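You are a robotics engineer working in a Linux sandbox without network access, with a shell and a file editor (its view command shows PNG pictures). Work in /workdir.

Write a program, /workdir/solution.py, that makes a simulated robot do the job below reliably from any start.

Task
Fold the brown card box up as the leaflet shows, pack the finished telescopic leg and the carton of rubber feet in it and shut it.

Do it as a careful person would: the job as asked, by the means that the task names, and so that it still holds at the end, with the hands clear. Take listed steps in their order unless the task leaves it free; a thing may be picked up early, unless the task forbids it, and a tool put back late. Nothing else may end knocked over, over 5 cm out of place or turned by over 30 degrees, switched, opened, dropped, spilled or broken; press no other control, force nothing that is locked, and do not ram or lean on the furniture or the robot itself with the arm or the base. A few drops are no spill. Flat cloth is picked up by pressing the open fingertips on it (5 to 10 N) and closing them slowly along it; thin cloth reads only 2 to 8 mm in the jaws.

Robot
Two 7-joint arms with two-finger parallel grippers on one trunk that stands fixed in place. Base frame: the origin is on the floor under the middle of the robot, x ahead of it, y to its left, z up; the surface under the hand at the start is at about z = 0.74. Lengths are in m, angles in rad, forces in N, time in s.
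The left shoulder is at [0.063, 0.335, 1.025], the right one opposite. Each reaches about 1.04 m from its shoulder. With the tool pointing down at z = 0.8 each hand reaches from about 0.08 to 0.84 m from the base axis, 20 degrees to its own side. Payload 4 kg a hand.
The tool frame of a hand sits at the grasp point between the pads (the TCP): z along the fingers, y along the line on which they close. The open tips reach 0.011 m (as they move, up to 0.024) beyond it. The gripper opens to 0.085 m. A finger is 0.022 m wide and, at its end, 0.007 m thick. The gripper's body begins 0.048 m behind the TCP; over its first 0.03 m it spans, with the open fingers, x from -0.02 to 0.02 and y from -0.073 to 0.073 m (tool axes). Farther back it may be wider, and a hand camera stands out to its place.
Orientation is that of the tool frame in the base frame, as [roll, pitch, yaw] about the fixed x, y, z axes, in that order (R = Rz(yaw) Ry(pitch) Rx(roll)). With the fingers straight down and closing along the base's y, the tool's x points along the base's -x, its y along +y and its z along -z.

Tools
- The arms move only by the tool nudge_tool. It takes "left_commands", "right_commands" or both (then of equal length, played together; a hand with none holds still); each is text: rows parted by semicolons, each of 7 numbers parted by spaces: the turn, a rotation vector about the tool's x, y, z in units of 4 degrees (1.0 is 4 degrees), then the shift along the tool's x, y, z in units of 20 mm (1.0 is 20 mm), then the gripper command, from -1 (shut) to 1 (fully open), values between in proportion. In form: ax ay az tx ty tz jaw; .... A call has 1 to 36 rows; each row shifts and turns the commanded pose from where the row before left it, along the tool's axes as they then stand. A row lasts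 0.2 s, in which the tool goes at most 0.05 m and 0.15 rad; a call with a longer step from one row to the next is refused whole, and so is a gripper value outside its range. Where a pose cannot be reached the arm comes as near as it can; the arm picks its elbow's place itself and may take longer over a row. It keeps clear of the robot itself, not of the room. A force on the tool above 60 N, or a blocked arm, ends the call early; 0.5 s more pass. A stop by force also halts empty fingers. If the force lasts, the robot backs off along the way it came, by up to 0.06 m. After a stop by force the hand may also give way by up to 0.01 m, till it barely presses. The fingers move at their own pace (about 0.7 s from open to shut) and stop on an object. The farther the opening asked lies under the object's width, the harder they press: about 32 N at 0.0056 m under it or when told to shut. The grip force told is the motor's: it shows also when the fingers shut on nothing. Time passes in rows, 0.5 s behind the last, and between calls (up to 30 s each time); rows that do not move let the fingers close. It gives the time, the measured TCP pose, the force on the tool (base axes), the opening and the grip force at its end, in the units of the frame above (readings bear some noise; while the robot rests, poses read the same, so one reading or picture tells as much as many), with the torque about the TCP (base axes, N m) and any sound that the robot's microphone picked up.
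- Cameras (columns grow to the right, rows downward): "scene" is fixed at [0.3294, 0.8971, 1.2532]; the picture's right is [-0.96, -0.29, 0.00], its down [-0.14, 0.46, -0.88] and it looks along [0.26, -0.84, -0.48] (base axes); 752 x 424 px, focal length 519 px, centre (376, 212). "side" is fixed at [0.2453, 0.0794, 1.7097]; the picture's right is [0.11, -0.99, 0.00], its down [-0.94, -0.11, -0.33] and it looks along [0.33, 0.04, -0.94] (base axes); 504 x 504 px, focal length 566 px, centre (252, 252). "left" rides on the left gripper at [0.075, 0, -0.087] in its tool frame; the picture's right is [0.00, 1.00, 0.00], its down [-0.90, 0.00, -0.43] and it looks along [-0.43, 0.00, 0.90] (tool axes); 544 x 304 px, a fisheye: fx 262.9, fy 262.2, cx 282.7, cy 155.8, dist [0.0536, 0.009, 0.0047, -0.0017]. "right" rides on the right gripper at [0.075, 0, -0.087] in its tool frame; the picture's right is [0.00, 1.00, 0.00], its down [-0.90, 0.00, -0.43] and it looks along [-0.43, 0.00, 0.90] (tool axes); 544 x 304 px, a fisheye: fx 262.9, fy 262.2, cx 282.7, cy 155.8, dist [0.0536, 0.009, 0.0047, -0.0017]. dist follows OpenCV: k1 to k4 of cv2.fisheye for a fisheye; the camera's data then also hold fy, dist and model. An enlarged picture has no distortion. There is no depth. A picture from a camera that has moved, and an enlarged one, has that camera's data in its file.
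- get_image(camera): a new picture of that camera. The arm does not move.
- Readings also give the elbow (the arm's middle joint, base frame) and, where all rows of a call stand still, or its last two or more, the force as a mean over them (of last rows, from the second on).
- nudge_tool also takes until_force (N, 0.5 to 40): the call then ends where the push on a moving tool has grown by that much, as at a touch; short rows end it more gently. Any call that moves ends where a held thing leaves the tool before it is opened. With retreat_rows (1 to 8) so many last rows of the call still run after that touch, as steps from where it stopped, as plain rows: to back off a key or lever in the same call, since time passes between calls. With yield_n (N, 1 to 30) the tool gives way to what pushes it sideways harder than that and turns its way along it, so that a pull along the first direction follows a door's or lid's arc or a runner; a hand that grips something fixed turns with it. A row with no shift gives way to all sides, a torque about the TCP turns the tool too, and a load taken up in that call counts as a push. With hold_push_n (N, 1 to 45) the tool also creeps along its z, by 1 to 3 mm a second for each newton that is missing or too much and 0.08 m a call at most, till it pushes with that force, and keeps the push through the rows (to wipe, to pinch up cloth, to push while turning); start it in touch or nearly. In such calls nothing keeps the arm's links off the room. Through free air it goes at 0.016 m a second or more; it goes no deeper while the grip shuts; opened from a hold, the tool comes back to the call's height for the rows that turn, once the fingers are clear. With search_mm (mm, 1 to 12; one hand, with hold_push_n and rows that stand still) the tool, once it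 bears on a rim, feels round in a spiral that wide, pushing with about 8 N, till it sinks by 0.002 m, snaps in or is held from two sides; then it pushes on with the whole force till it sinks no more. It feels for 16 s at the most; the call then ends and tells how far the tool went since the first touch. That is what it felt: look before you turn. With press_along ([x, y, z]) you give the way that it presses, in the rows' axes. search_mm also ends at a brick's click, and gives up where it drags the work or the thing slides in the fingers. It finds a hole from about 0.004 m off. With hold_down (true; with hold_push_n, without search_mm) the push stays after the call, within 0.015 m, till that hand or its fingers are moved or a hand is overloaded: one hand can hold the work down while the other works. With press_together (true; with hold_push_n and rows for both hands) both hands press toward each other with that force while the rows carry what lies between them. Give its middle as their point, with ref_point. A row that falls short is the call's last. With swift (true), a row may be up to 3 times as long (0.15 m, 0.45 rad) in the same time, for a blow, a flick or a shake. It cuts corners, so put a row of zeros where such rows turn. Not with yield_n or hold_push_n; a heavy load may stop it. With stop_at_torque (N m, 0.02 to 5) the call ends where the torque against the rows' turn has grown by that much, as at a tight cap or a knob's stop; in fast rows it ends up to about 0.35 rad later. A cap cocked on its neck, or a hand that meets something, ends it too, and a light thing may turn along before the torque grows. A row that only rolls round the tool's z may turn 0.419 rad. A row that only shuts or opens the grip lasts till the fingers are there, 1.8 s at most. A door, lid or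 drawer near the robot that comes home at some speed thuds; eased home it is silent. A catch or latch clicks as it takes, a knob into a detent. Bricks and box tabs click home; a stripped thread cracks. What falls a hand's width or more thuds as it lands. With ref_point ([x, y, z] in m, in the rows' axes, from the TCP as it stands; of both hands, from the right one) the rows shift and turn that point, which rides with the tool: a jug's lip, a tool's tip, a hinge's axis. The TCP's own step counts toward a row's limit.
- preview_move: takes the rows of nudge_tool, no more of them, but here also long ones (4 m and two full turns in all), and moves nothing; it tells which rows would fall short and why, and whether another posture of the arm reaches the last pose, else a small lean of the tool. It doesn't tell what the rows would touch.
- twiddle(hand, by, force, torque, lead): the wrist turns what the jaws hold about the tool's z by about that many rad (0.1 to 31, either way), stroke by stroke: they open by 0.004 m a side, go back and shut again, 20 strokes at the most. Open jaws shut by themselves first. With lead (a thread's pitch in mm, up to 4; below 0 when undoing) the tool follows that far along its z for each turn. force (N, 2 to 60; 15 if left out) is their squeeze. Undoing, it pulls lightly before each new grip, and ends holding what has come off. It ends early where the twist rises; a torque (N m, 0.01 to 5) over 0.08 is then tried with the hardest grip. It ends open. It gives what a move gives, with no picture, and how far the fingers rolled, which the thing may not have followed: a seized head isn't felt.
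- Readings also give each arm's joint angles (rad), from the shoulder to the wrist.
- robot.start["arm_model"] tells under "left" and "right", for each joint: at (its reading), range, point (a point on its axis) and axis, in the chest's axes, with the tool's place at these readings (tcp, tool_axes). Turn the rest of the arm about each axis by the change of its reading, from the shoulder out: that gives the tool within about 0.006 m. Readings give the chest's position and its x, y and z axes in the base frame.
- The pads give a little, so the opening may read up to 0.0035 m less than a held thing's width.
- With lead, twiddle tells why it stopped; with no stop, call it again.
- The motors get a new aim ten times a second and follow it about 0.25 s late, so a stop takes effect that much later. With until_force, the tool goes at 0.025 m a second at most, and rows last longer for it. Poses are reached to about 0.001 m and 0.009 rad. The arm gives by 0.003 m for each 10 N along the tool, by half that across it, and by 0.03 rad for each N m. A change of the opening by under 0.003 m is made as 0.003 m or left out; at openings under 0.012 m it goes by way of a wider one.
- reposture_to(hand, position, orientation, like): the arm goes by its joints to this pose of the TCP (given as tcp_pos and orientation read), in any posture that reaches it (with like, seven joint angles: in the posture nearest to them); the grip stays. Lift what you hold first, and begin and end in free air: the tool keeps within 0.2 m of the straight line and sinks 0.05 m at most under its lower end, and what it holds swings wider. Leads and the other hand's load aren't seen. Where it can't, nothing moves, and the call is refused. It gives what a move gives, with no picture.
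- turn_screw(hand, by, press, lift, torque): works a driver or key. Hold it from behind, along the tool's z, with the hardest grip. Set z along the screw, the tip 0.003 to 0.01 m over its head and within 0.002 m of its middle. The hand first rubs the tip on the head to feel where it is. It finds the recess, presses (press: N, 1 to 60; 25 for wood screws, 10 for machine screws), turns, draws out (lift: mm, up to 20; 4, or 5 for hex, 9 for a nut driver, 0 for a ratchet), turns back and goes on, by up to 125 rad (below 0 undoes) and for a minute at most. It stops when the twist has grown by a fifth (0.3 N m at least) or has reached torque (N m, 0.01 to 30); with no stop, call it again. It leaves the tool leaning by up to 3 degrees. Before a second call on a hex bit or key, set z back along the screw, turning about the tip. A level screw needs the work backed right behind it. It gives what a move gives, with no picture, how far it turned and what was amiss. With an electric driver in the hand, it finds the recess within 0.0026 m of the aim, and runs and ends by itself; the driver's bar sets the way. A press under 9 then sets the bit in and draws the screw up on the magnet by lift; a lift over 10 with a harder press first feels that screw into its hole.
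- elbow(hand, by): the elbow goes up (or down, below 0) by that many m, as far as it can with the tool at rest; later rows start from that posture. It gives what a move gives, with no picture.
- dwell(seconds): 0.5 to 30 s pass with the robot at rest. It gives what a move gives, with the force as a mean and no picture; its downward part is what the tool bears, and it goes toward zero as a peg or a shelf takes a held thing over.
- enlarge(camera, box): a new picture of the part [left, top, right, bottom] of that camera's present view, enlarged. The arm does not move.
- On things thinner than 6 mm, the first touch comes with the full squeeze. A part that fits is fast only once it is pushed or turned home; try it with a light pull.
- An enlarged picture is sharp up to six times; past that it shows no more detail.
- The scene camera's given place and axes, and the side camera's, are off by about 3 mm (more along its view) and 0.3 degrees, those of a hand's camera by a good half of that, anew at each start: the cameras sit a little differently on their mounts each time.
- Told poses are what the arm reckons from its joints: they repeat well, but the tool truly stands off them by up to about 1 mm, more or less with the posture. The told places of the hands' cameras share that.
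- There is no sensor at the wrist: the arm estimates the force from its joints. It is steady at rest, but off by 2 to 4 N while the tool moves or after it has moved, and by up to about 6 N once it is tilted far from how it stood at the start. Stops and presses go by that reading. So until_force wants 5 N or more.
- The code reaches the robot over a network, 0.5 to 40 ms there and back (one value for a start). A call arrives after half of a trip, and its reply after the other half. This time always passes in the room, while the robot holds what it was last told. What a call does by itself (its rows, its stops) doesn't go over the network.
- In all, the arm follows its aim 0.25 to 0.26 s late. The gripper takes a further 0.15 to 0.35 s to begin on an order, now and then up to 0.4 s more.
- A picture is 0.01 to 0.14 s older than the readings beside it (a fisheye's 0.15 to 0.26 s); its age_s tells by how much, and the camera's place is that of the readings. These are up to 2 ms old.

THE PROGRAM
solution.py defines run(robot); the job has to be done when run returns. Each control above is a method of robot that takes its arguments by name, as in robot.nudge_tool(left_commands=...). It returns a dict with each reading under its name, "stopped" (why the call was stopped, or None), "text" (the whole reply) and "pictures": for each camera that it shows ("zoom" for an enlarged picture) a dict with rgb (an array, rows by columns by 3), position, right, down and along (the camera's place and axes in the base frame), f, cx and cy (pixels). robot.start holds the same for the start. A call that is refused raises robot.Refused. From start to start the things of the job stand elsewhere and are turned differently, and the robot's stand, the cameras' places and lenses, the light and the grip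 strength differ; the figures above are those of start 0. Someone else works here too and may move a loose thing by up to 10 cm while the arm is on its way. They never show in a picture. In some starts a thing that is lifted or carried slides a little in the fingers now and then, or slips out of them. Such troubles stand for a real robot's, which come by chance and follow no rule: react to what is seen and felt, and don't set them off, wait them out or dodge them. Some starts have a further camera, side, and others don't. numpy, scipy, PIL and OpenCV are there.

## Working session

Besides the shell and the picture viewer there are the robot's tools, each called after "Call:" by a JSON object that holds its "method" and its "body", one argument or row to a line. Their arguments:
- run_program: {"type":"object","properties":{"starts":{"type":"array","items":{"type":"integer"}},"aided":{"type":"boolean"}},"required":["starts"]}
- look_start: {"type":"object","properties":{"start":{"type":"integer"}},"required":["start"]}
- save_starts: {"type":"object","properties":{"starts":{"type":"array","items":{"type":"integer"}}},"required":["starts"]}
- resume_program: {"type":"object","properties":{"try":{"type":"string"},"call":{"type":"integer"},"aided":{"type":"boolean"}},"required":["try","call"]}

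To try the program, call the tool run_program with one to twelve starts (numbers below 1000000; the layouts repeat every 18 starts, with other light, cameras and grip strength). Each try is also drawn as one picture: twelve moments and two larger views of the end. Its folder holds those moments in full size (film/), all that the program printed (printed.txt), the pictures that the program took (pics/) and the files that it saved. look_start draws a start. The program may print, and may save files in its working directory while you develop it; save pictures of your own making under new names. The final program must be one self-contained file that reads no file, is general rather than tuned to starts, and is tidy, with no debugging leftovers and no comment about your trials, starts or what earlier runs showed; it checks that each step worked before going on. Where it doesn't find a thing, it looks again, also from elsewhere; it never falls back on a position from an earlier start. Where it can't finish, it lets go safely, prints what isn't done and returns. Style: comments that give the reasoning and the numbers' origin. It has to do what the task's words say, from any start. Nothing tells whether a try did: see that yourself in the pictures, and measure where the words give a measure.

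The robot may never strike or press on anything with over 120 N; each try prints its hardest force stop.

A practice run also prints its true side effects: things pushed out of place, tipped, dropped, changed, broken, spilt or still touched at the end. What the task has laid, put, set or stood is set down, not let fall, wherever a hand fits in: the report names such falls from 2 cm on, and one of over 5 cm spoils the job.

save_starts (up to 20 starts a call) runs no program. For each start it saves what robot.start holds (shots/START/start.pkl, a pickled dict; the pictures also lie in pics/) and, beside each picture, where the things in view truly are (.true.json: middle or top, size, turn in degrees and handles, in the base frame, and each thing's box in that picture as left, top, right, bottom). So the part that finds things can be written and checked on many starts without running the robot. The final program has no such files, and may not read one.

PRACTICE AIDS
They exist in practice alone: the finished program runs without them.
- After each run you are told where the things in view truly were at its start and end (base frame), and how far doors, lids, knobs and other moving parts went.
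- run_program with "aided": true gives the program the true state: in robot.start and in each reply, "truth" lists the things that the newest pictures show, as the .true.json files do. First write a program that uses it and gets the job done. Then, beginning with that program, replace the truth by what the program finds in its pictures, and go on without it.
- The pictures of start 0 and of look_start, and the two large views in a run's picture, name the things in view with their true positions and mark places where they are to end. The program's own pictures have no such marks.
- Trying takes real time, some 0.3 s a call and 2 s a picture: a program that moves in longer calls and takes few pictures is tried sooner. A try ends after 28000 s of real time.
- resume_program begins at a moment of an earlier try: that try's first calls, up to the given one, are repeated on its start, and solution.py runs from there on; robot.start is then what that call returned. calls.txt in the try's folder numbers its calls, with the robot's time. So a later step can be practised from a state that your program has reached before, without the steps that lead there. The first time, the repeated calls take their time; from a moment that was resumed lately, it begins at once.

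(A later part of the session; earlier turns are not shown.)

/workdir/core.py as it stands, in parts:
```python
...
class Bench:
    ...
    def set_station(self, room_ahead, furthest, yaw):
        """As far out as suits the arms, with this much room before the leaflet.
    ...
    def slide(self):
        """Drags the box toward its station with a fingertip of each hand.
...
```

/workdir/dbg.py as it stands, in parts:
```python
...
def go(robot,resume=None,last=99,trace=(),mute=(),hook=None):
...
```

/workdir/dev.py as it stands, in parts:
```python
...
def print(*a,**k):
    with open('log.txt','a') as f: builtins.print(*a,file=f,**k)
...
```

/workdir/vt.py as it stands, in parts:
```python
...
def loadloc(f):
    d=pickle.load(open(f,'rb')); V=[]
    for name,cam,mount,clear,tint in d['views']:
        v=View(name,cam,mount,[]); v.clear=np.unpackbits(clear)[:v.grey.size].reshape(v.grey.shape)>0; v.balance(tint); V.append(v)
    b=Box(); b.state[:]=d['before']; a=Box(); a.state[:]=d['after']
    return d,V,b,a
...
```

```bash
cd /workdir && cat src/p4_job.py
```

```text
# --------------------------------------------------------------------------------------------
# The job. One hand pins the box to the table while the other folds.
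# --------------------------------------------------------------------------------------------

SPRING_BACK = 0.635   # see the top of the file
SHUT = {'back wall': 88, 'lid': 91, 'flap': 88}
LOCKED = {'front wall': 90, 'wall top': 85, 'inner wall': 95}


def kept(angle):
    """The angle that a crease keeps after it was held at this one."""
    return SPRING_BACK * (angle - 9.5)


class Bench:
    """Finding, placing and pinning the box: what every folding step needs."""

    def __init__(self, robot):
        self.robot = robot
        self.arms = Arms(robot)
        self.eyes = Eyes(robot, self.arms)
        self.box = Box()
        self.leaflet = self.board = None
        self.station = None     # x, y and yaw at which the box is worked on
        self.pin_spot = None    # the hand that pins the box, and where

    # ---- poses in the box frame

    def pose(self, point, axes, gap=0.0):
        return Pose(self.box.origin + self.box.axes @ point, self.box.axes @ axes, gap)

    def tip(self, hand):
        return self.box.axes.T @ (self.arms.measured(hand).tip - self.box.origin)

    def shift(self, hand, by, **options):
        self.arms.shift(hand, self.box.axes @ by, **options)

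    def clear_height(self):
        return max(90.0, self.box.rim()[..., 2].max() - TABLE + 30)

    def rise(self, hand):
        self.arms.rise(hand, self.clear_height())

    def hover(self, hand, pose):
        """Goes over the top of the box to a place above the pose."""
        self.rise(hand)
        self.arms.move(hand, pose.at_height(max(self.clear_height(), pose.tip[2] - TABLE)))

    def lower(self, hand, pose):
        """Comes down on a pose that should be free; a touch means that something has moved."""
        self.hover(hand, pose)
        if self.arms.move(hand, pose, until_force=10, speed=25):
            raise Disturbed('something is in the way')

    def touch_down(self, hand, point, axes):
        """Sets the shut fingertips on the surface at `point`."""
        corner = PAD * abs(axes[2, 0])      # a leaning finger lands on its corner
        self.lower(hand, self.pose(point + (corner + 6) * Z, axes))
        if not self.arms.feel(hand, -14 * Z):
            raise Disturbed('nothing under the fingers')

    def step_aside(self, hand):
        """Beside the box, with the camera looking in at it."""
        s = SIGN[hand]
        self.hover(hand, Pose((self.box.origin[0] + 40, self.box.origin[1] + s * 170, TABLE + 150),
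                              hand_axes(s * Y)))

    # ---- looking

    def survey(self):
        """Finds the blank, the leaflet and the board, and calibrates the cameras on the blank.

        A camera's mounting error turns with the hand and the blank does not, so pictures from
        two turns of each hand tell them apart.
        """
        for hand, y in (('left', 260), ('right', -60)):
            self.arms.set_gap(hand, 0)
            self.arms.reposture(hand, Pose((450, y, TABLE + 230), hand_axes(SIGN[hand] * Y)))
        for x, height in ((480, 230), (540, 280), (430, 280)):
            views = []
            for turned in (False, True):
                self.arms.move_both({hand: [Pose((x, y, TABLE + height),
                                                 hand_axes(X if turned else SIGN[hand] * Y))]
                                     for hand, y in (('left', 260), ('right', -80))})
                views += self.eyes.look(*HANDS, *([] if turned else self.eyes.fixed))
            self.box = search(self.box, views[:3], (500, 150), 320, range(0, 360, 10))
            _, hits = fit(self.box, views)
            self.leaflet, self.board = leaflet_foot(views), board_side(self.box, views)
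            if sound(hits, 0.8) and self.leaflet is not None and self.board is not None:
                fit(self.box, views, calibrate=True)
                return
        raise Failed('the blank, the leaflet and the board were not all found')

    def locate(self, loose=(), options=(), cameras=HANDS):
        """Updates the box from new pictures. `options` are the ways a fold may have ended."""
        before, views = self.box, self.eyes.look(*cameras)
        box = copy.deepcopy(before)
        if options:
            pick(box, views, options)
        if not sound(fit(box, views, loose)[1]):
            views += self.eyes.look(*(name for name in self.eyes.fixed if name not in cameras))
            box = search(before, views, before.origin, 128, before.yaw + np.arange(-45, 46, 9))
            if options:
                pick(box, views, options)
            if not sound(fit(box, views, loose)[1]):
                raise Disturbed('the box is not seen where it was')
        self.box = box
        if self.arms.pressing and not self.near(before.state[:3], 12, 6):
            raise Disturbed('the box has moved')

    def check(self, name, angles):
        """Looks how far a crease is bent."""
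        self.locate((name,), [{name: angle} for angle in angles], (*HANDS, 'scene'))
        return self.box[name]

    def near(self, pose, distance, angle):
        return (np.linalg.norm(self.box.state[:2] - pose[:2]) < distance
                and abs(wrap(self.box.yaw - pose[2])) < angle)

    def find_again(self):
        """With both hands up and apart, looks for the box all round its last place."""
        for hand in HANDS:
            self.rise(hand)
        for height in (200, 280):
            for hand in HANDS:
                s = SIGN[hand]
                self.hover(hand, Pose((self.box.origin[0] + 30, 190 + s * 170, TABLE + height),
                                      hand_axes(s * Y)))
            views = self.eyes.look(*HANDS, *self.eyes.fixed)
            box = search(self.box, views, self.box.origin, 192, range(0, 360, 10))
            if sound(fit(box, views, self.springy())[1], 0.5):
                self.box = box
                return
        raise Failed('the box is lost from sight')

    def springy(self):
        """The creases that the box's own weight bends."""
        return [name for name in ('floor', 'back wall', 'lid') if self.box[name] > 5]

    # ---- placing the box

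    def set_station(self, room_ahead, furthest, yaw):
        """As far out as suits the arms, with this much room before the leaflet.

        The right hand works up to 180 mm right of the box's middle and must clear the board.
        """
        y = max(190.0, self.board + 205)
        foot = np.polyval(self.leaflet, (y - 80, y + 80)).min()
        self.station = vec(min(furthest, foot - room_ahead), y, yaw)

    def clamp(self, pose):
        """The nearest pose, further left and nearer the robot, clear of board and leaflet."""
        x, y, _ = self.box.at(*pose).rim()[0].T
        left = max(0.0, self.board + 20 - y.min())
        back = max(0.0, (x + 15 - np.polyval(self.leaflet, y + left)).max())
        return pose + (-back, left, 0)

    def slide(self):
        """Drags the box toward its station with a fingertip of each hand.

        The pads grip card twice as well as the table does, so the card goes with them. The
        hands lean apart, and turn the box by 50 degrees at most, so that they never meet.
        """
        begin = self.box.state[:3].copy()
        change = self.station - begin
        change[2] = wrap(change[2])
        share = min(1.0, 50 / max(abs(change[2]), 1))
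        way = [self.clamp(begin + change * part) for part in np.linspace(0, share, 8)]
        way.insert(0, vec(begin[0], way[0][1], begin[2]))     # away from the board first
        spots = [vec(150, 50, CARD), vec(-15, -45, CARD)]
        if (turn(Z, way[4][2]) @ (spots[0] - spots[1]))[1] < 0:
            spots.reverse()
        for hand, spot in zip(HANDS, spots):
            self.hover(hand, Pose(self.pose(spot, np.eye(3)).tip, hand_axes(SIGN[hand] * Y, 20)))
        self.locate()
        if not self.near(begin, 10, 5):
            return
        ways = {}
        for hand, spot in zip(HANDS, spots):
            axes = hand_axes(SIGN[hand] * Y, 20)
            self.touch_down(hand, spot, self.box.axes.T @ axes)
            height = self.arms.height(hand) - 6       # 6 mm into the card is about 12 N
            ways[hand] = [Pose(vec(x, y, 0) + turn(Z, yaw) @ spot, axes).at_height(height)
                          for x, y, yaw in (begin, *way)]
        self.arms.move_both({hand: way[:1] for hand, way in ways.items()}, speed=20)
        self.arms.move_both({hand: way[1:] for hand, way in ways.items()}, speed=60)
        self.box = self.box.at(*way[-1])
        self.arms.move_both({hand: [self.arms.aim[hand].at_height(self.clear_height())]
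                             for hand in HANDS})
        self.locate()

    def carry(self):
        """Takes the tray by its front wall, rocks it onto its floor and moves it to its station."""
        self.step_aside('left')
        self.locate(self.springy())

        def grip(tilt, height, gap):
            tipped = turn(Y, tilt)
            return self.pose(BACK_CREASE + tipped @ (vec(-63, -20, height) - BACK_CREASE),
                             tipped @ hand_axes(-Y), gap)

        tilt = self.box['floor']
        self.lower('right', grip(tilt, 100, 40))
        if self.arms.move('right', grip(tilt, 28, 40), until_force=10, speed=25):
            raise Disturbed('the fingers missed the front wall')
        self.arms.move('right', grip(tilt, 28, 0), still=6)
        if not 5 < self.arms.width('right') < 16:       # two walls and the gap between them
            raise Disturbed('the front wall is not between the fingers')
        self.arms.move('right', *(grip(a, 28, 0) for a in np.linspace(tilt, 0, 4)[1:]), speed=60)
        self.box['floor'], self.box['back wall'] = 0, self.box['back wall'] + tilt
        self.box = self.box.at(*self.station)
        self.arms.move('right', grip(0, 28, 0), speed=60, spin=17)
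        self.arms.set_gap('right', 32)
        self.rise('right')
        self.locate(self.springy())

    def place(self, upright=False):
        """Brings the box to its station: with the lid flat on the table, or else `upright`."""
        for _ in range(8):
            if self.near(self.station, 14, 5) and not (upright and self.box['floor'] > 5):
                return
            self.carry() if upright else self.slide()
        raise Disturbed('the box does not follow the hands')

    def pin(self, hand, spot, axes, force):
        """Holds the box down with one hand, unless that hand does so there already."""
        if hand not in self.arms.pressing or self.pin_spot != (hand, *spot):
            self.touch_down(hand, spot, axes)
            self.arms.press(hand, force)
            self.pin_spot = (hand, *spot)
            self.locate(self.springy())

    def persist(self, name, attempt, upright=False):
        """Repeats an attempt until it reports success, finding the box anew after trouble."""
        lost = False
        for _ in range(5):
            try:
                if lost:
                    self.find_again()
                    lost = False
                if not self.arms.pressing:
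                    self.place(upright)
                if attempt():
                    return
                print(f'{name}: not yet as it should be')
            except (Disturbed, self.robot.Refused) as trouble:
                print(f'{name}: {trouble}')
                lost = True
        raise Failed(name)


class Folder(Bench):
    """The leaflet's steps."""

    def feel_edge(self, hand, axes, point, toward):
        """Sets the fingers on the table at `point`, slides them to the card, tells where."""
        self.touch_down(hand, vec(*point[:2], 0), axes)
        self.shift(hand, 0.3 * Z)
        if not self.arms.feel(hand, self.box.axes @ (20 * toward), force=5):
            raise Disturbed('no edge of card beside the fingers')
        return self.tip(hand)

    def bend(self, name, hand, crease, out, length, radius, peak):
        """Folds up a panel that lies on the table, with the side of the shut fingers.

        No finger gets under flat card, so the pad is pressed against the cut edge and lifts it
        by friction. That slips at about 20 degrees, but leaves the edge 4 mm up; from there a
        second go holds until the pad can push on the panel's face, `radius` from the crease.
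        """
        axes = hand_axes(out)

        def arc(angle, reach):
            """A point of the panel's outer face."""
            return crease + out * (reach * cos(angle) + CARD / 2 * sin(angle)) \
                + Z * (reach * sin(angle) - CARD / 2 * cos(angle))

        def pry(first, last, squeeze):
            """Follows the edge's arc, `squeeze` inside it (the arm gives 1.5 N for each mm)."""
            edge = arc(first, length)
            if first < 20:
                offset = self.feel_edge(hand, axes, edge + (PAD + 7) * out, -out) - edge
            else:
                offset = PAD * out - 8 * Z
                self.lower(hand, self.pose(edge + offset + 8 * out, axes))
            way = [self.pose(arc(angle, length - squeeze) + offset, axes)
                   for angle in np.arange(first, last + 1, 4.5)]
            self.arms.move(hand, way[0], speed=20)
            self.arms.move(hand, *way, speed=25)

        angle = self.box[name]
        if angle < 3:
            pry(0, 28, 8)
            self.shift(hand, 12 * out + 3 * Z)
            angle = 5
        pry(angle, max(angle, 60), 6)
        self.box[name] = kept(peak)
        self.arms.move(hand, *(self.pose(arc(a, radius) + PAD * out, axes)
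                               for a in np.linspace(max(70, angle + 10), peak, 10)), speed=50)
        self.arms.wait(6)
        self.arms.move(hand, *(self.pose(arc(a, radius - 4) + PAD * out, axes)
                               for a in np.linspace(peak - 12, kept(peak) - 28, 5)), speed=80)
        self.rise(hand)

    def squeeze(self, hand, *way, **options):
        """Closes on card that gives way, which the robot may take for a lost grip."""
        for pose in way:
            for _ in range(3):
                try:
                    self.arms.move(hand, pose, **options)
                    break
                except Slipped:
                    continue

    def pin_floor(self, hand):
        self.pin(hand, vec(0, SIGN[hand] * 45, CARD), hand_axes(SIGN[hand] * Y, 20), 25)

    def side(self, hand):
        """Step 2. The sides have to keep 84 degrees, or their ears block the inner wall later."""
        s, name = SIGN[hand], f'{hand} side'
        self.hover(hand, self.pose(vec(0, s * 168, 0), hand_axes(s * Y)))
        self.pin_floor(OTHER[hand])
        # The finger's width and the arm's give take 6 degrees off the 155 that are asked.
        self.bend(name, hand, vec(0, s * FLOOR_V, CARD / 2), s * Y, SIDE, 42, 155)
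        self.box[name] = 86
        return self.check(name, range(0, 80, 10)) > 76

    def ear(self, hand, end):
        """Step 3. One finger sweeps the ear in, then both squeeze it toward its side wall."""
        s, e, name = SIGN[hand], {'front': -1, 'back': 1}[end], f'{hand} {end} ear'
        # At the front the wrist leans away from the robot, which cannot fold its arm so tightly.
        lean = 20 if end == 'front' else 0
        axes, radius, height = hand_axes(X, lean), 45, 18 + 0.4 * lean

        def at(angle, gap=62):
            """The inner finger's corner is on the ear's outer face, level with its top edge."""
            u = EAR_U + radius * cos(angle) + CARD / 2 * sin(angle) + PAD / cos(lean)
            v = FLOOR_V - radius * sin(angle) + CARD / 2 * cos(angle) + gap / 2
            v += 10 * np.clip((100 - angle) / 20, 0, 1)     # at first the finger's back pushes
            return self.pose(vec(e * u - (52 - height) * sin(lean) / cos(lean), s * v, height),
                             axes, gap)

        self.hover(hand, at(-42))
        self.pin_floor(OTHER[hand])
        self.lower(hand, at(-42))
        self.arms.move(hand, *(at(angle) for angle in range(-30, 121, 10)), speed=80)
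        self.squeeze(hand, *(at(angle, radius * sin(angle) + CARD)
                             for angle in np.linspace(125, 150, 4)), speed=40)
        self.arms.wait(5)
        self.squeeze(hand, at(120), speed=50, still=4)
        self.arms.move(hand, *(at(angle) for angle in range(110, 60, -10)), speed=80)
        self.rise(hand)
        self.box[name] = 86
        return self.check(name, range(0, 70, 15)) > 65

    def front_wall(self):
        """Step 4. The wall is pried up by its side edge: its far edge would bend the wrong crease.

        Its crease is long and stiff, so both hands press harder than for the other panels.
        """
        axes = hand_axes(-Y)
        self.hover('right', self.pose(vec(-111, -116, 0), axes))
        self.pin('left', vec(-44, 10, CARD), hand_axes(X, 20), 40)

        def pry(first, last, radius, squeeze, seconds):
            edge = vec(-FLOOR_U - radius * cos(first), -98, 0)
            begin = self.feel_edge('right', axes, edge - (PAD + 7) * Y, Y) + squeeze * Y

            def at(angle):
                return self.pose(begin + radius * (slope(180 - angle) - slope(180 - first)), axes)

            self.arms.move('right', at(first), speed=20)
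            self.arms.move('right', *map(at, np.arange(first + 5, last + 1, 5)), speed=25)
            self.arms.wait(seconds)
            self.arms.move('right', *map(at, np.linspace(last - 10, kept(last), 3)), speed=40)
            self.shift('right', -19 * Y, speed=40)

        angle = self.box['front wall']
        if angle < 4:
            pry(0, 30, 47, 12, 2)
            angle = 6
        pry(angle, 81, 44, 11, 4)
        self.box['front wall'] = 37
        self.rise('right')
        return self.check('front wall', range(0, 60, 8)) > 22

    def roll_over(self):
        """Steps 4 and 5. The open hand stands the front wall up and rolls the inner wall over it.

        The far finger does the pushing. Once the inner wall points down the hand straddles both
        walls, and a low squeeze brings the tabs over their slots.
        """
        def at(wall, roll, radius, lean, gap):
            """The finger is on the inner wall, which is bent by `roll` from the front wall."""
            angle = 180 - wall - roll
            point = (vec(-FLOOR_U, 0, CARD / 2) + WALL * slope(180 - wall)
                     + TOP * slope(180 - wall - roll / 2) + radius * slope(angle)
                     + CARD / 2 * slope(angle + 90))
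            back = 7 * np.clip((10 + angle - lean) / 20, 0, 1)      # the finger's thickness
            return self.pose(point - slope(lean) * (gap / 2 + back), hand_axes(-Y, lean, -X), gap)

        def raising():
            """The way up to an upright front wall, from however the walls stand now."""
            roll = max(0.0, self.box['wall top'] + self.box['inner wall'] - 20)
            walls = np.linspace(min(self.box['front wall'] - 12, 80), 90, 8)
            return roll, [at(wall, roll, np.interp(wall, (40, 60), (38, 42)),
                             np.interp(wall + roll, (40, 80), (0, 20)), 45) for wall in walls]

        self.hover('right', raising()[1][0].shifted(self.box.axes @ (-15 * X)))
        self.pin('left', vec(42, 0, CARD), hand_axes(X, 20), 30)
        rolled, way = raising()
        self.lower('right', way[0].shifted(self.box.axes @ vec(-15, 0, 10)))
        self.arms.heard = ''
        self.arms.move('right', *way, speed=50)
        # Pushed past upright, the front wall would drive the ears under the inner wall, so from
        # a roll of 75 degrees on the finger draws it back a little.
        self.squeeze('right', *(at(*numbers) for numbers in (
            (91, 15, 43, 20, 50), (91, 30, 43, 20, 55), (91, 45, 43, 20, 55), (91, 60, 43, 20, 55),
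            (90, 75, 43, 20, 55), (89, 85, 43, 20, 55), (88, 95, 43, 15, 55), (88, 105, 42, 10, 52),
            (90, 120, 41, 5, 46), (90, 135, 40, 0, 38), (90, 150, 40, 0, 29))
            if numbers[1] > rolled), speed=50)
        # The tabs drag on the floor before they reach the slots; only a low grip lifts them over.
        axes = hand_axes(-Y)
        self.squeeze('right', *(self.pose(vec(u, 0, z), axes, gap) for u, z, gap in (
            (-51, 17, 34), (-52, 13, 31), (-54, 10, 27), (-56, 9, 22), (-58, 9, 17), (-60, 9, 12),
            (-63, 9, 6), (-63, 9, 0))), speed=50, still=2)
        self.arms.wait(2)
        self.squeeze('right', self.arms.aim['right'].opened(30), still=5)
        self.box['front wall'], self.box['wall top'], self.box['inner wall'] = LOCKED.values()
        self.rise('right')
        options = [{'front wall': wall, 'wall top': 0.6 * roll, 'inner wall': 0.4 * roll}
                   for wall in (40, 55, 70) for roll in (0, 30, 60, 90, 120)]
        self.locate((), options, (*HANDS, 'scene'))
        return self.box['front wall'] > 84

    def seat_tabs(self):
        """Step 5. A press on the wall's top clicks the two tabs home."""
        self.hover('right', self.pose(vec(-62, 0, 0), hand_axes(-Y)))
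        self.pin('left', vec(42, 0, CARD), hand_axes(X, 20), 30)
        for v in (0, -53, 53):      # the middle, and if need be over each tab
            self.lower('right', self.pose(vec(-62, v, 64), hand_axes(-Y)))
            if not self.arms.feel('right', -16 * Z):
                raise Disturbed('the front wall is not under the fingers')
            self.shift('right', -12 * Z, speed=20, still=2)     # about 18 N
            self.rise('right')
            if self.arms.heard.count('click') >= 2:
                break
        return True

    def pin_lid(self, hand):
        self.pin(hand, vec(185, SIGN[hand] * 40, CARD), hand_axes(SIGN[hand] * Y, 20), 30)

    def back_wall(self):
        """Step 6. With the lid pinned, a finger on the front wall rolls the tray up on its back.

        That bends the back crease to 90 degrees and leaves the lid flat for step 7.
        """
        axes = hand_axes(X)

        def at(tilt, squeeze):
            face = vec(-FLOOR_U - CARD / 2 + squeeze, -45, 25)
            return self.pose(BACK_CREASE + turn(Y, tilt) @ (face - BACK_CREASE) - PAD * X, axes)

        self.hover('right', at(0, -10))
        self.pin_lid('left')
        tilt = self.box['floor']
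        self.lower('right', at(tilt, -10))
        self.arms.move('right', at(tilt, 9), speed=25)
        self.arms.move('right', *(at(a, 9) for a in np.linspace(tilt, 92, 16)), speed=60)
        self.arms.wait(5)
        self.arms.move('right', *(at(a, 6) for a in np.linspace(85, 35, 8)), at(25, -10), speed=60)
        self.box['floor'] = 31      # the tray's weight draws it down from the 51 that the crease keeps
        self.rise('right')
        return self.check('floor', range(0, 91, 10)) > 20

    def wing(self, hand):
        """Step 7. Wings that keep over 80 degrees find their way in between the sides."""
        s, name = SIGN[hand], f'{hand} wing'
        crease = vec(198, s * WING_V, CARD / 2)
        self.hover(hand, self.pose(crease + s * 64 * Y, hand_axes(s * Y)))
        self.pin_lid(OTHER[hand])
        self.bend(name, hand, crease, s * Y, TONGUE, 38, 150)
        self.box[name] = 87
        return self.check(name, range(0, 80, 10)) > 76

    def flap(self):
        """Step 7. The flap is left at about 58 degrees: its spring is what holds the lid shut."""
        crease = vec(FLOOR_U + WALL + LID, 45, CARD / 2)
        self.hover('left', self.pose(crease + 64 * X, hand_axes(X)))
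        self.pin_lid('right')
        self.bend('flap', 'left', crease, X, TONGUE, 38, 102)
        return self.check('flap', range(0, 50, 8)) > 42

    def shut(self):
        """Step 8. The open left hand swings the lid over while the right one tucks the flap in.

        One left finger pushes on the lid and the other keeps the back wall upright. Until the lid
        is at 60 degrees that would shove the box away, so the right hand holds a corner down.
        """
        def fork(wall, lid, radius, lean, offset=(0, 0, 0)):
            point = (BACK_CREASE + WALL * slope(wall) + radius * slope(wall + lid)
                     + CARD / 2 * slope(wall + lid - 90) - 10 * Y + offset)
            return self.pose(point + OPEN / 2 * slope(-lean), hand_axes(Y, lean, X), OPEN)

        def tucker(u, z):
            return self.pose(vec(u, -10, z), hand_axes(-Y, 20, -X))

        corner = hand_axes(-Y, 42)      # leaning out sideways, clear of the flap's sweep
        self.pin('right', vec(-61, -81, 56), corner, 15)
        wall = self.box['back wall']
        self.lower('left', fork(wall, 0, 122, 15, (35, 0, -15)))
        self.arms.move('left', *(fork(a, 0, 122, np.interp(a, (42, 66, 90), (15, 20, 28)), (13, 0, -15))
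                                 for a in np.linspace(wall, 90, 8)), speed=80)
        self.arms.move('left', *(fork(90, lid, radius, lean, (u, 0, 0)) for lid, radius, lean, u in (
            (10, 104, 30, 9), (20, 99, 32, 7), (30, 94, 34, 5), (38, 89, 35, 3), (50, 82, 35, 1),
            (57, 78, 35, 0), (63, 75.5, 35, 0))), speed=60)
        self.box['back wall'], self.box['lid'] = 90, 61.5
        self.shift('right', vec(0, -5, 22), speed=50)
        self.arms.sync('right')
        self.arms.move('right', self.pose(vec(-80, -105, 85), corner),
                       self.pose(vec(-115, -100, 100), hand_axes(-Y, 20, -X)), tucker(-111, 100))
        self.locate(('lid', 'flap'), cameras=(*HANDS, 'scene'))
        # The finger bends the flap to 110 degrees, so that its edge is behind the inner wall,
        # and keeps it there while the lid comes down far enough for the edge to be in.
        self.arms.move('right', *(tucker(u, z) for u, z in (
            (-76, 94), (-68, 86), (-58, 81), (-47, 80))), speed=40, still=2)
        for lid, u, z in ((67, -48, 74), (71, -50, 68), (76, -53, 65)):
            self.arms.move_both({'left': [fork(90, lid, 75.5, 98 - lid)], 'right': [tucker(u, z)]},
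                                speed=30)
        self.shift('right', vec(-30, 0, 15))
        self.arms.move('left', *(fork(90, lid, 75.5, 98 - lid) for lid in (78, 84, 90)), speed=30)
        self.arms.wait(5)
        self.shift('left', vec(6, 0, 6), speed=40)
        self.shift('left', vec(10, 0, 70), speed=80)
        for name, angle in SHUT.items():
            self.box[name] = angle
        for hand in reversed(HANDS):
            self.step_aside(hand)
        self.arms.wait(5)
        self.locate(('back wall', 'lid'),
                    [{'back wall': wall, 'lid': lid, 'flap': 60}
                     for wall in (45, 60, 75, 88) for lid in range(30, 81, 10)], (*HANDS, 'scene'))
        return self.box['back wall'] + self.box['lid'] > 172

    def steps(self):
        """The steps in the leaflet's order: what each is, its attempt, and the box's station.

        A station is given as the room needed ahead of the box's middle, the greatest x that
        suits the arms, and the yaw.
        """
        flat = (305, 470, 0)        # the flap's edge is 289 mm ahead
        lid = (365, 400, 0)         # the left hand and its camera need room behind the flap
        upright = (305, 430, 40)    # turned, so that each hand has its own side of the lid
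        return [
            ('right side up', lambda: self.side('right'), flat),
            ('left side up', lambda: self.side('left'), flat),
            ('left front ear in', lambda: self.ear('left', 'front'), flat),
            ('left back ear in', lambda: self.ear('left', 'back'), flat),
            ('right back ear in', lambda: self.ear('right', 'back'), flat),
            ('right front ear in', lambda: self.ear('right', 'front'), flat),
            ('front wall up', self.front_wall, flat),
            ('inner wall rolled over', self.roll_over, flat),
            ('tabs clicked home', self.seat_tabs, flat),
            ('back wall up', self.back_wall, lid),
            ('right wing in', lambda: self.wing('right'), lid),
            ('left wing in', lambda: self.wing('left'), lid),
            ('flap in', self.flap, lid),
            ('lid shut', self.shut, upright),
        ]

    def do(self, name, attempt, station):
        self.set_station(*station)
        if not self.near(self.station, 25, 10):
            for hand in HANDS:
                self.rise(hand)
        self.persist(name, attempt, upright=station[2] != 0)
```

```bash
cd /workdir && cat dbg.py vt.py last.sh build.sh solution.py mos.py
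```

```text
"""dev wrapper: logs truth next to estimates, saves state at step boundaries, saves views"""
import sys,pickle,time,traceback,builtins,os,glob
sys.path.insert(0,'/workdir')
import numpy as np, core
from core import *
from vt import true_pose
np.set_printoptions(precision=1,suppress=True,linewidth=250)
def log(*a):
    with open('log.txt','a') as f: builtins.print(*a,file=f)
core.print=lambda *a:log('PRINT',*a)
TN={'left wing':'left lid wing','right wing':'right lid wing','flap':'lid flap'}
ab=lambda n:''.join(w[0] for w in n.split())
class Proxy:
    def __init__(s,r,n=0): s.r=r; s.start=r.start; s.Refused=r.Refused; s.n=n; s.T={}; s.cur={}; s.job=None; s.trace=False; s.note(r.start)
    def note(s,r):
        t=r.get('truth')
        if t:
            t=t.get('things',t) if isinstance(t,dict) else t
            s.cur={k['name'].replace('brown card box ',''):k for k in t}; s.T.update(s.cur)
    def __getattr__(s,k):
        f=getattr(s.r,k)
        def g(**a):
            s.n+=1
            try: r=f(**a)
            except s.r.Refused as e: log('REFUSED',k,e); raise
            s.note(r)
            if k!='get_image':
                ex=[l for l in r['text'].split('\n') if not l.startswith(('clock','left_','right_','chest','stopped','left joints','right joints'))]
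                if ex: log('  TEXT',s.n,' | '.join(ex)[:300])
                if r.get('stopped') and 'changed' not in r['stopped']: log('  STOP',s.n,r['stopped'][:150])
                if s.trace and s.job and k=='nudge_tool': s.job.arms.now=r; s.job.show('  .')
            return r
        return g
class Dbg(core.Job if hasattr(core,'Job') else Folder):
    def show(s,tag):
        p=s.robot; B=s.box.axes; f=lambda v:' '.join('%.0f'%x for x in v)
        b=p.cur.get('brown card box')
        log(tag,p.n,*['%s(%s)F(%s)w%.0f'%(h[0].upper(),f(s.tip(h)),f(B.T@s.arms.force(h)),s.arms.width(h)) for h in HANDS],
            *(['box',f(B.T@(np.array(b['centre'])*1000-s.box.origin)),b['tilt']] if b else []),
            ' '.join('%s=%.0f'%(ab(n),t['now']) for n,t in sorted(p.cur.items()) if 'now' in t and abs(t['now'])>1 and not any(m in n for m in getattr(s,'mute',()))))
    def err(s):
        T=s.robot.cur
        try:
            if s.box['floor']>3:
                p=np.array(T['lid']['pivot'][:2])*1000; q=np.array(T['lid flap']['pivot'][:2])*1000; a=np.degrees(np.arctan2(*(q-p)[::-1]))
                tp=np.array([*(p-119.7*np.array([cos(a),sin(a)])),a])
            else: tp=true_pose({k:v for k,v in T.items() if k not in ('lid','lid flap')})
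        except KeyError: return '-'
        d=s.box.state[:3]-tp; d[:2]=(s.box.axes.T@[*d[:2],0])[:2]; d[2]=wrap(d[2]); return d
    def locate(s,loose=(),options=(),cameras=HANDS):
        H=[]; f0=core.fit; before=s.box.state.copy(); V=[]
        def f(b,views,*a,**k): r=f0(b,views,*a,**k); H.append(r[1]); V[:]=views; return r
        core.fit=f
        try: super().locate(loose,options,cameras)
        finally:
            core.fit=f0; T=s.robot.cur
            names=set(loose)|{n for o in options for n in o}
            log('  loc',s.robot.n,s.box.state[:3],'err',s.err(),'hits %d %.2f'%(len(H[-1]),H[-1].mean()) if H and len(H[-1]) else 'none','x%d'%len(H),
                *['%s %.0f/%.0f'%(ab(n),s.box[n],T.get(TN.get(n,n),{}).get('now',T.get('brown card box',{}).get('tilt',-1) if n=='floor' else -1)) for n in sorted(names)])
            if getattr(s,'keep',True): pickle.dump(dict(views=[(v.name,v.camera,v.mount.copy(),np.packbits(v.clear),s.eyes.tints[v.name]) for v in V],before=before,after=s.box.state.copy(),T=T,loose=loose,options=options),open('loc%03d.pkl'%s.robot.n,'wb'))
    def state(s): return dict(n=s.robot.n,job={k:v for k,v in s.__dict__.items() if k not in ('robot','arms','eyes')},arms={k:v for k,v in s.arms.__dict__.items() if k!='robot'},eyes={k:v for k,v in s.eyes.__dict__.items() if k not in ('robot','arms')},model=s.robot.start['arm_model'])
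    def restore(s,st):
        s.__dict__.update(st['job']); s.arms.__dict__.update(st['arms']); s.eyes.__dict__.update(st['eyes']); s.robot.n=st['n']
def go(robot,resume=None,last=99,trace=(),mute=(),hook=None):
    t0=time.time(); p=Proxy(robot); first=0
    if resume:
        st=pickle.load(open('/workdir/runs/%s/state%02d.pkl'%resume,'rb')); first=resume[1]
        p.start=dict(robot.start,arm_model=st['model'],pictures={k:None for k in st['eyes']['fixed']}); 
        if 'left_tcp_pos' not in p.start: p.start.update({k:v for k,v in st['arms']['now'].items() if k not in p.start})
    j=Dbg(p); p.job=j
    if resume: j.restore(st)
    j.mute=mute
    try:
        if not resume: j.survey(); log('survey',j.box.state[:3],j.err(),j.leaflet,j.board)
        if hook: hook(j)
        for k,step in enumerate(j.steps()):
            if k<first or k>last: continue
            pickle.dump(j.state(),open('state%02d.pkl'%k,'wb')); p.trace=k in trace
            log('== step',k,step[0],'call',p.n,'t=%.0f real=%.0f'%(j.arms.now['clock'],time.time()-t0))
            j.do(*step); j.show('  done')
        pickle.dump(j.state(),open('state%02d.pkl'%(min(last,len(j.steps())-1)+1),'wb')); log('== end call',p.n,'real=%.0f'%(time.time()-t0))
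    except Exception: log(traceback.format_exc()[-900:]); j.show('crash')
    return j
"""offline vision helpers"""
import pickle,json,time,sys,numpy as np,cv2
from core import *
from PIL import Image
np.set_printoptions(precision=2,suppress=True,linewidth=200)
PIV={'left side':(0,96.5),'right side':(0,-96.5),'back wall':(66.5,0),'front wall':(-66.5,0)}
def truth_start(n):
    T={}
    for cam in ('scene','side','left','right'):
        d=json.load(open(f'/workdir/shots/{n}/pics/000_{cam}.true.json')); d=d if isinstance(d,list) else d['things']
        for t in d: T[t['name'].replace('brown card box ','')]=t
    return T
def true_pose(T):
    b=T['brown card box']; a=np.radians(b['yaw']+90); c=np.array(b['centre'][:2])*1000
    piv=dict(PIV)
    if all(abs(T[k]['now'])<.5 for k in ('back wall','lid') if k in T): piv.update({'lid':(119.7,0),'lid flap':(242.5,0)})
    m=[(piv[n],np.array(T[n]['pivot'][:2])*1000) for n in piv if n in T]+[((0,0),c)]
    if len(m)>=3:
        A=np.array([x[0] for x in m]); Q=np.array([x[1] for x in m]); am,qm=A.mean(0),Q.mean(0); A=A-am; Q=Q-qm
        a=np.arctan2((A[:,0]*Q[:,1]-A[:,1]*Q[:,0]).sum(),(A*Q).sum()); c=qm-turn(Z,np.degrees(a))[:2,:2]@am
    return np.array([*c,np.degrees(a)])
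def draw(box,views,name='/workdir/v1.png',S=1.4,cols=2):
    ims=[]
    for v in views:
        im=cv2.resize(np.asarray(v.camera['rgb']).copy(),None,fx=S,fy=S,interpolation=cv2.INTER_CUBIC)
        k=cv2.resize((~v.known).astype(np.uint8),im.shape[1::-1])>0; im[k]=im[k]*0.7+np.array([0,0,60])
        rim=box.rim(); f,i,n=v.outline(rim); P=rim[f,i]; q=v.project(P); sc=v.camera['f']/v.range(P)
        if len(i):
            m=v.find_edges(q,n,np.maximum(3*sc,3))
            for a,b,s in zip(q,m,sc): cv2.circle(im,tuple(int(x) for x in ((a+.5)*S-.5)*8),10,(0,200,0) if abs(b)<max(2*s,1.5) else (255,0,0),-1,shift=3)
        ims.append(im)
    w=max(i.shape[1] for i in ims); rows=[]
    for r in range(0,len(ims),cols):
        h=max(i.shape[0] for i in ims[r:r+cols]); M=np.zeros((h,w*cols,3),np.uint8)
        for k,i in enumerate(ims[r:r+cols]): M[:i.shape[0],k*w:k*w+i.shape[1]]=i
        rows.append(M)
    Image.fromarray(np.vstack(rows)).save(name)
def loadloc(f):
    d=pickle.load(open(f,'rb')); V=[]
    for name,cam,mount,clear,tint in d['views']:
        v=View(name,cam,mount,[]); v.clear=np.unpackbits(clear)[:v.grey.size].reshape(v.grey.shape)>0; v.balance(tint); V.append(v)
    b=Box(); b.state[:]=d['before']; a=Box(); a.state[:]=d['after']
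    return d,V,b,a
if __name__=='__main__':
    d,V,b,a=loadloc(sys.argv[1]); draw(b if 'b' in sys.argv[2:] else a,V,S=1.15,cols=2)
#!/bin/bash
d=$(ls -d /workdir/runs/* | tail -1); echo $d; cat $d/log.txt | grep -v 'joints allow' | cut -c1-${1:-220}
#!/bin/bash
cd /workdir; cat src/p*.py > core.py
import sys; sys.path.insert(0,'/workdir')
from dbg import go
def run(robot): go(robot)
import sys,glob,os
from PIL import Image, ImageDraw
a=sys.argv[1:]; cols=int(a[0]); w=int(a[1]); d=sorted(glob.glob('/workdir/runs/*'))[-1]
fs=[]
for n in a[2:]: fs+=sorted(glob.glob(n if '/' in n and os.path.exists(n.split('/')[0]) and not n.startswith('pics') else d+'/'+n+'.png'))
ims=[Image.open(f).convert('RGB') for f in fs]; ims=[i.resize((w,int(w*i.height/i.width)),Image.LANCZOS) for i in ims]; h=max(i.height for i in ims)
M=Image.new('RGB',(cols*w,h*((len(ims)+cols-1)//cols)))
for k,i in enumerate(ims): ImageDraw.Draw(i).text((3,3),os.path.basename(fs[k])[:-4],fill=(255,0,0)); M.paste(i,(k%cols*w,k//cols*h))
M.save('/workdir/v1.png')
```

```bash
cd /workdir && ls runs/042_start8/ | head -40; ./last.sh 200 | head -40; python3 - <<'E'
from vt import *
import glob
fs=sorted(glob.glob('runs/042_start8/loc*.pkl'))
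for f in fs:
    d,V,b,a=loadloc(f)
    if d['loose']: print(f,d['loose'],[v.name for v in V]); break
W=max(v.grey.shape[1] for v in V)
ims=[np.asarray(v.camera['rgb']) for v in V]
M=np.zeros((304+424,1088,3),np.uint8); M[:304,:544]=ims[0]; M[:304,544:]=ims[1]; M[304:,:752]=ims[2]
Image.fromarray(M).resize((1400,937),Image.LANCZOS).save('v1.png')
E
```

```text
calls.txt
film
film.png
loc019.pkl
loc031.pkl
loc036.pkl
loc048.pkl
loc056.pkl
loc080.pkl
loc093.pkl
loc106.pkl
loc119.pkl
loc132.pkl
log.txt
pics
printed.txt
solution.py
state00.pkl
/workdir/runs/042_start8
survey [463.2 150.6   8.8] [ 0.1 -0.4 -0.1] [  0.3 767.8] -34.0
== step 0 right side up call 14 t=39 real=23
  loc 19 [462.2 150.5   8.8] err [-0.9 -0.3 -0. ] hits 250 1.00 x1
  loc 31 [470.6 175.4   4.6] err [-0.8 -0.4  0.1] hits 230 1.00 x1
  loc 36 [470.7 175.5   4.6] err [-0.8 -0.3  0.1] hits 241 1.00 x1
  loc 48 [471.9 177.2   4. ] err [-0.7 -0.3  0.1] hits 235 1.00 x1
  loc 56 [472.  177.6   4.1] err [-0.6  0.   0.2] hits 162 0.99 x1
  loc 80 [473.9 178.4   4.5] err [-0.2 -0.6  0.3] hits 314 0.90 x1 rs 55/86
PRINT right side up: not yet as it should be
  loc 93 [474.  178.2   4.5] err [-0.5 -0.7  0.1] hits 299 0.94 x1 rs 59/88
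PRINT right side up: not yet as it should be
  loc 106 [474.2 178.3   4.5] err [-0.2 -0.6  0.1] hits 284 0.94 x1 rs 58/89
PRINT right side up: not yet as it should be
  loc 119 [474.3 178.4   4.5] err [-0.3 -0.6  0.1] hits 305 0.89 x1 rs 56/90
PRINT right side up: not yet as it should be
  loc 132 [474.5 178.5   4.5] err [-0.1 -0.5  0.1] hits 306 0.88 x1 rs 55/90
PRINT right side up: not yet as it should be
Traceback (most recent call last):
  File "/workdir/dbg.py", line 80, in go
    j.do(*step); j.show('  done')
    ~~~~^^^^^^^
  File "/workdir/core.py", line 1254, in do
    self.persist(name, attempt, upright=station[2] != 0)
    ~~~~~~~~~~~~^^^^^^^^^^^^^^^^^^^^^^^^^^^^^^^^^^^^^^^^
  File "/workdir/core.py", line 928, in persist
    raise Failed(name)
core.Failed: right side up

crash 132 L(-0 46 6)F(-3 5 25)w0 R(1 -124 90)F(-1 -1 -1)w0 box 0 0 1 0 rbe=-22 rfe=-22 rs=90
runs/042_start8/loc080.pkl ('right side',) ['left', 'right', 'scene']
```

View /workdir/v1.png

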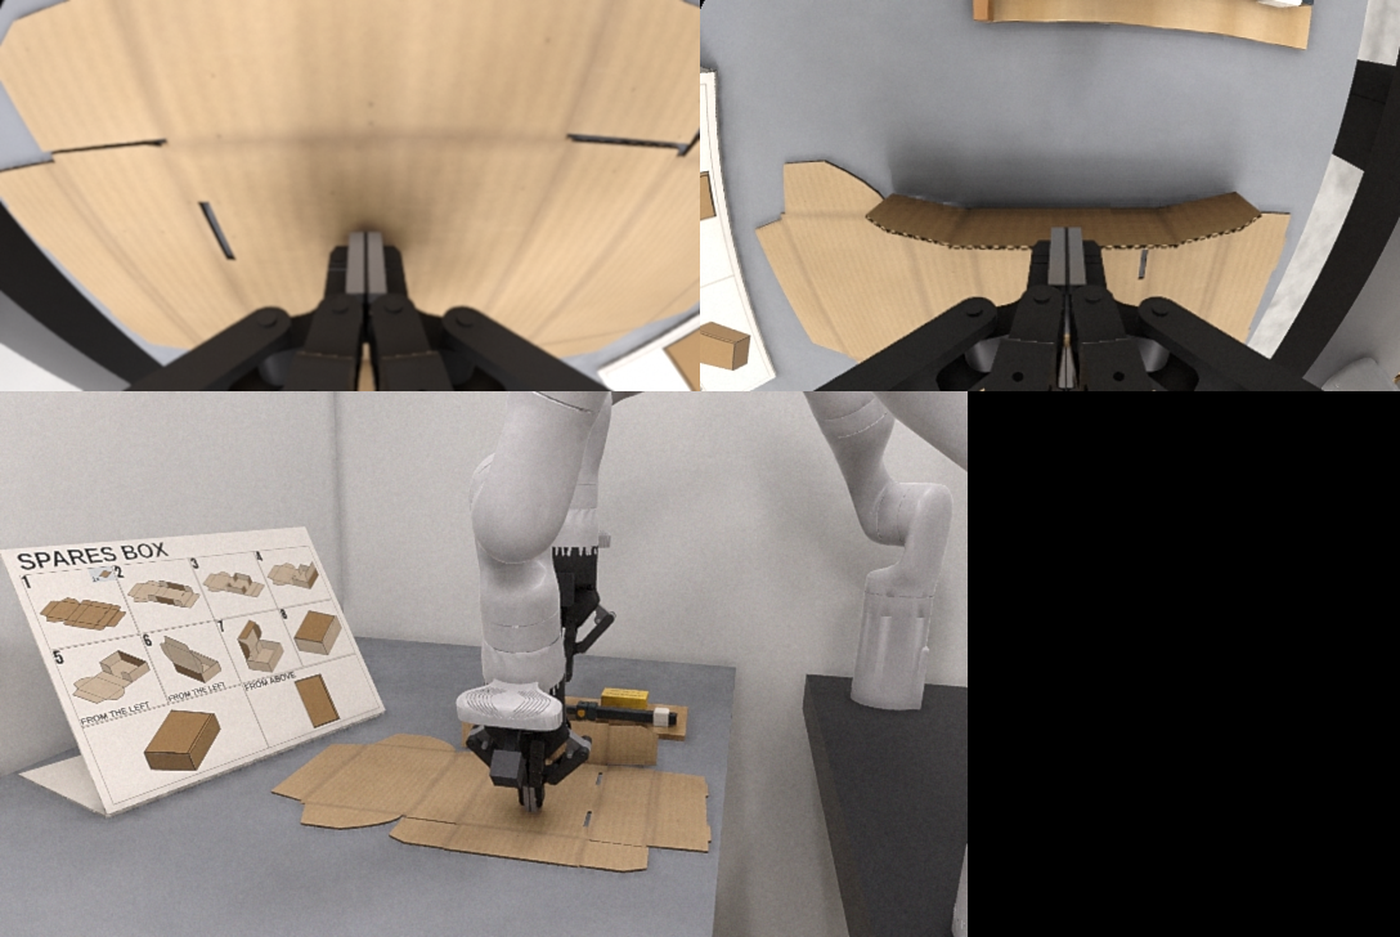

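```bash
cd /workdir && cat > solution.py <<'E'
import sys; sys.path.insert(0,'/workdir')
from dbg import go
import dbg, core
def hook(j):
    j.robot.trace=True
    j.set_station(305,470,0)
    j.slide(); j.slide()
def run(robot): go(robot,resume=('042_start8',0),last=-1,hook=hook)
E
sed -n 14,50p runs/042_start8/calls.txt | cut -c1-200
```

```text
14 39.0 s get_image
15 46.6 s nudge_tool
16 50.1 s nudge_tool
17 51.1 s dwell
18 51.1 s get_image
19 51.2 s get_image
20 52.0 s nudge_tool
21 55.7 s nudge_tool
22 57.3 s nudge_tool
23 58.1 s nudge_tool
24 61.8 s nudge_tool
25 63.5 s nudge_tool
26 64.4 s nudge_tool
27 66.8 s nudge_tool
28 68.0 s nudge_tool
29 69.0 s dwell
30 69.1 s get_image
31 69.1 s get_image
32 70.0 s nudge_tool
33 70.8 s nudge_tool
34 71.9 s dwell
35 71.9 s get_image
36 71.9 s get_image
37 72.8 s nudge_tool
38 76.5 s nudge_tool
39 78.2 s nudge_tool
40 78.9 s nudge_tool
41 82.6 s nudge_tool
42 84.2 s nudge_tool
43 85.2 s nudge_tool
44 87.5 s nudge_tool
45 88.6 s nudge_tool
46 89.6 s dwell
47 89.7 s get_image
48 89.7 s get_image
49 91.3 s nudge_tool
50 93.1 s nudge_tool
```

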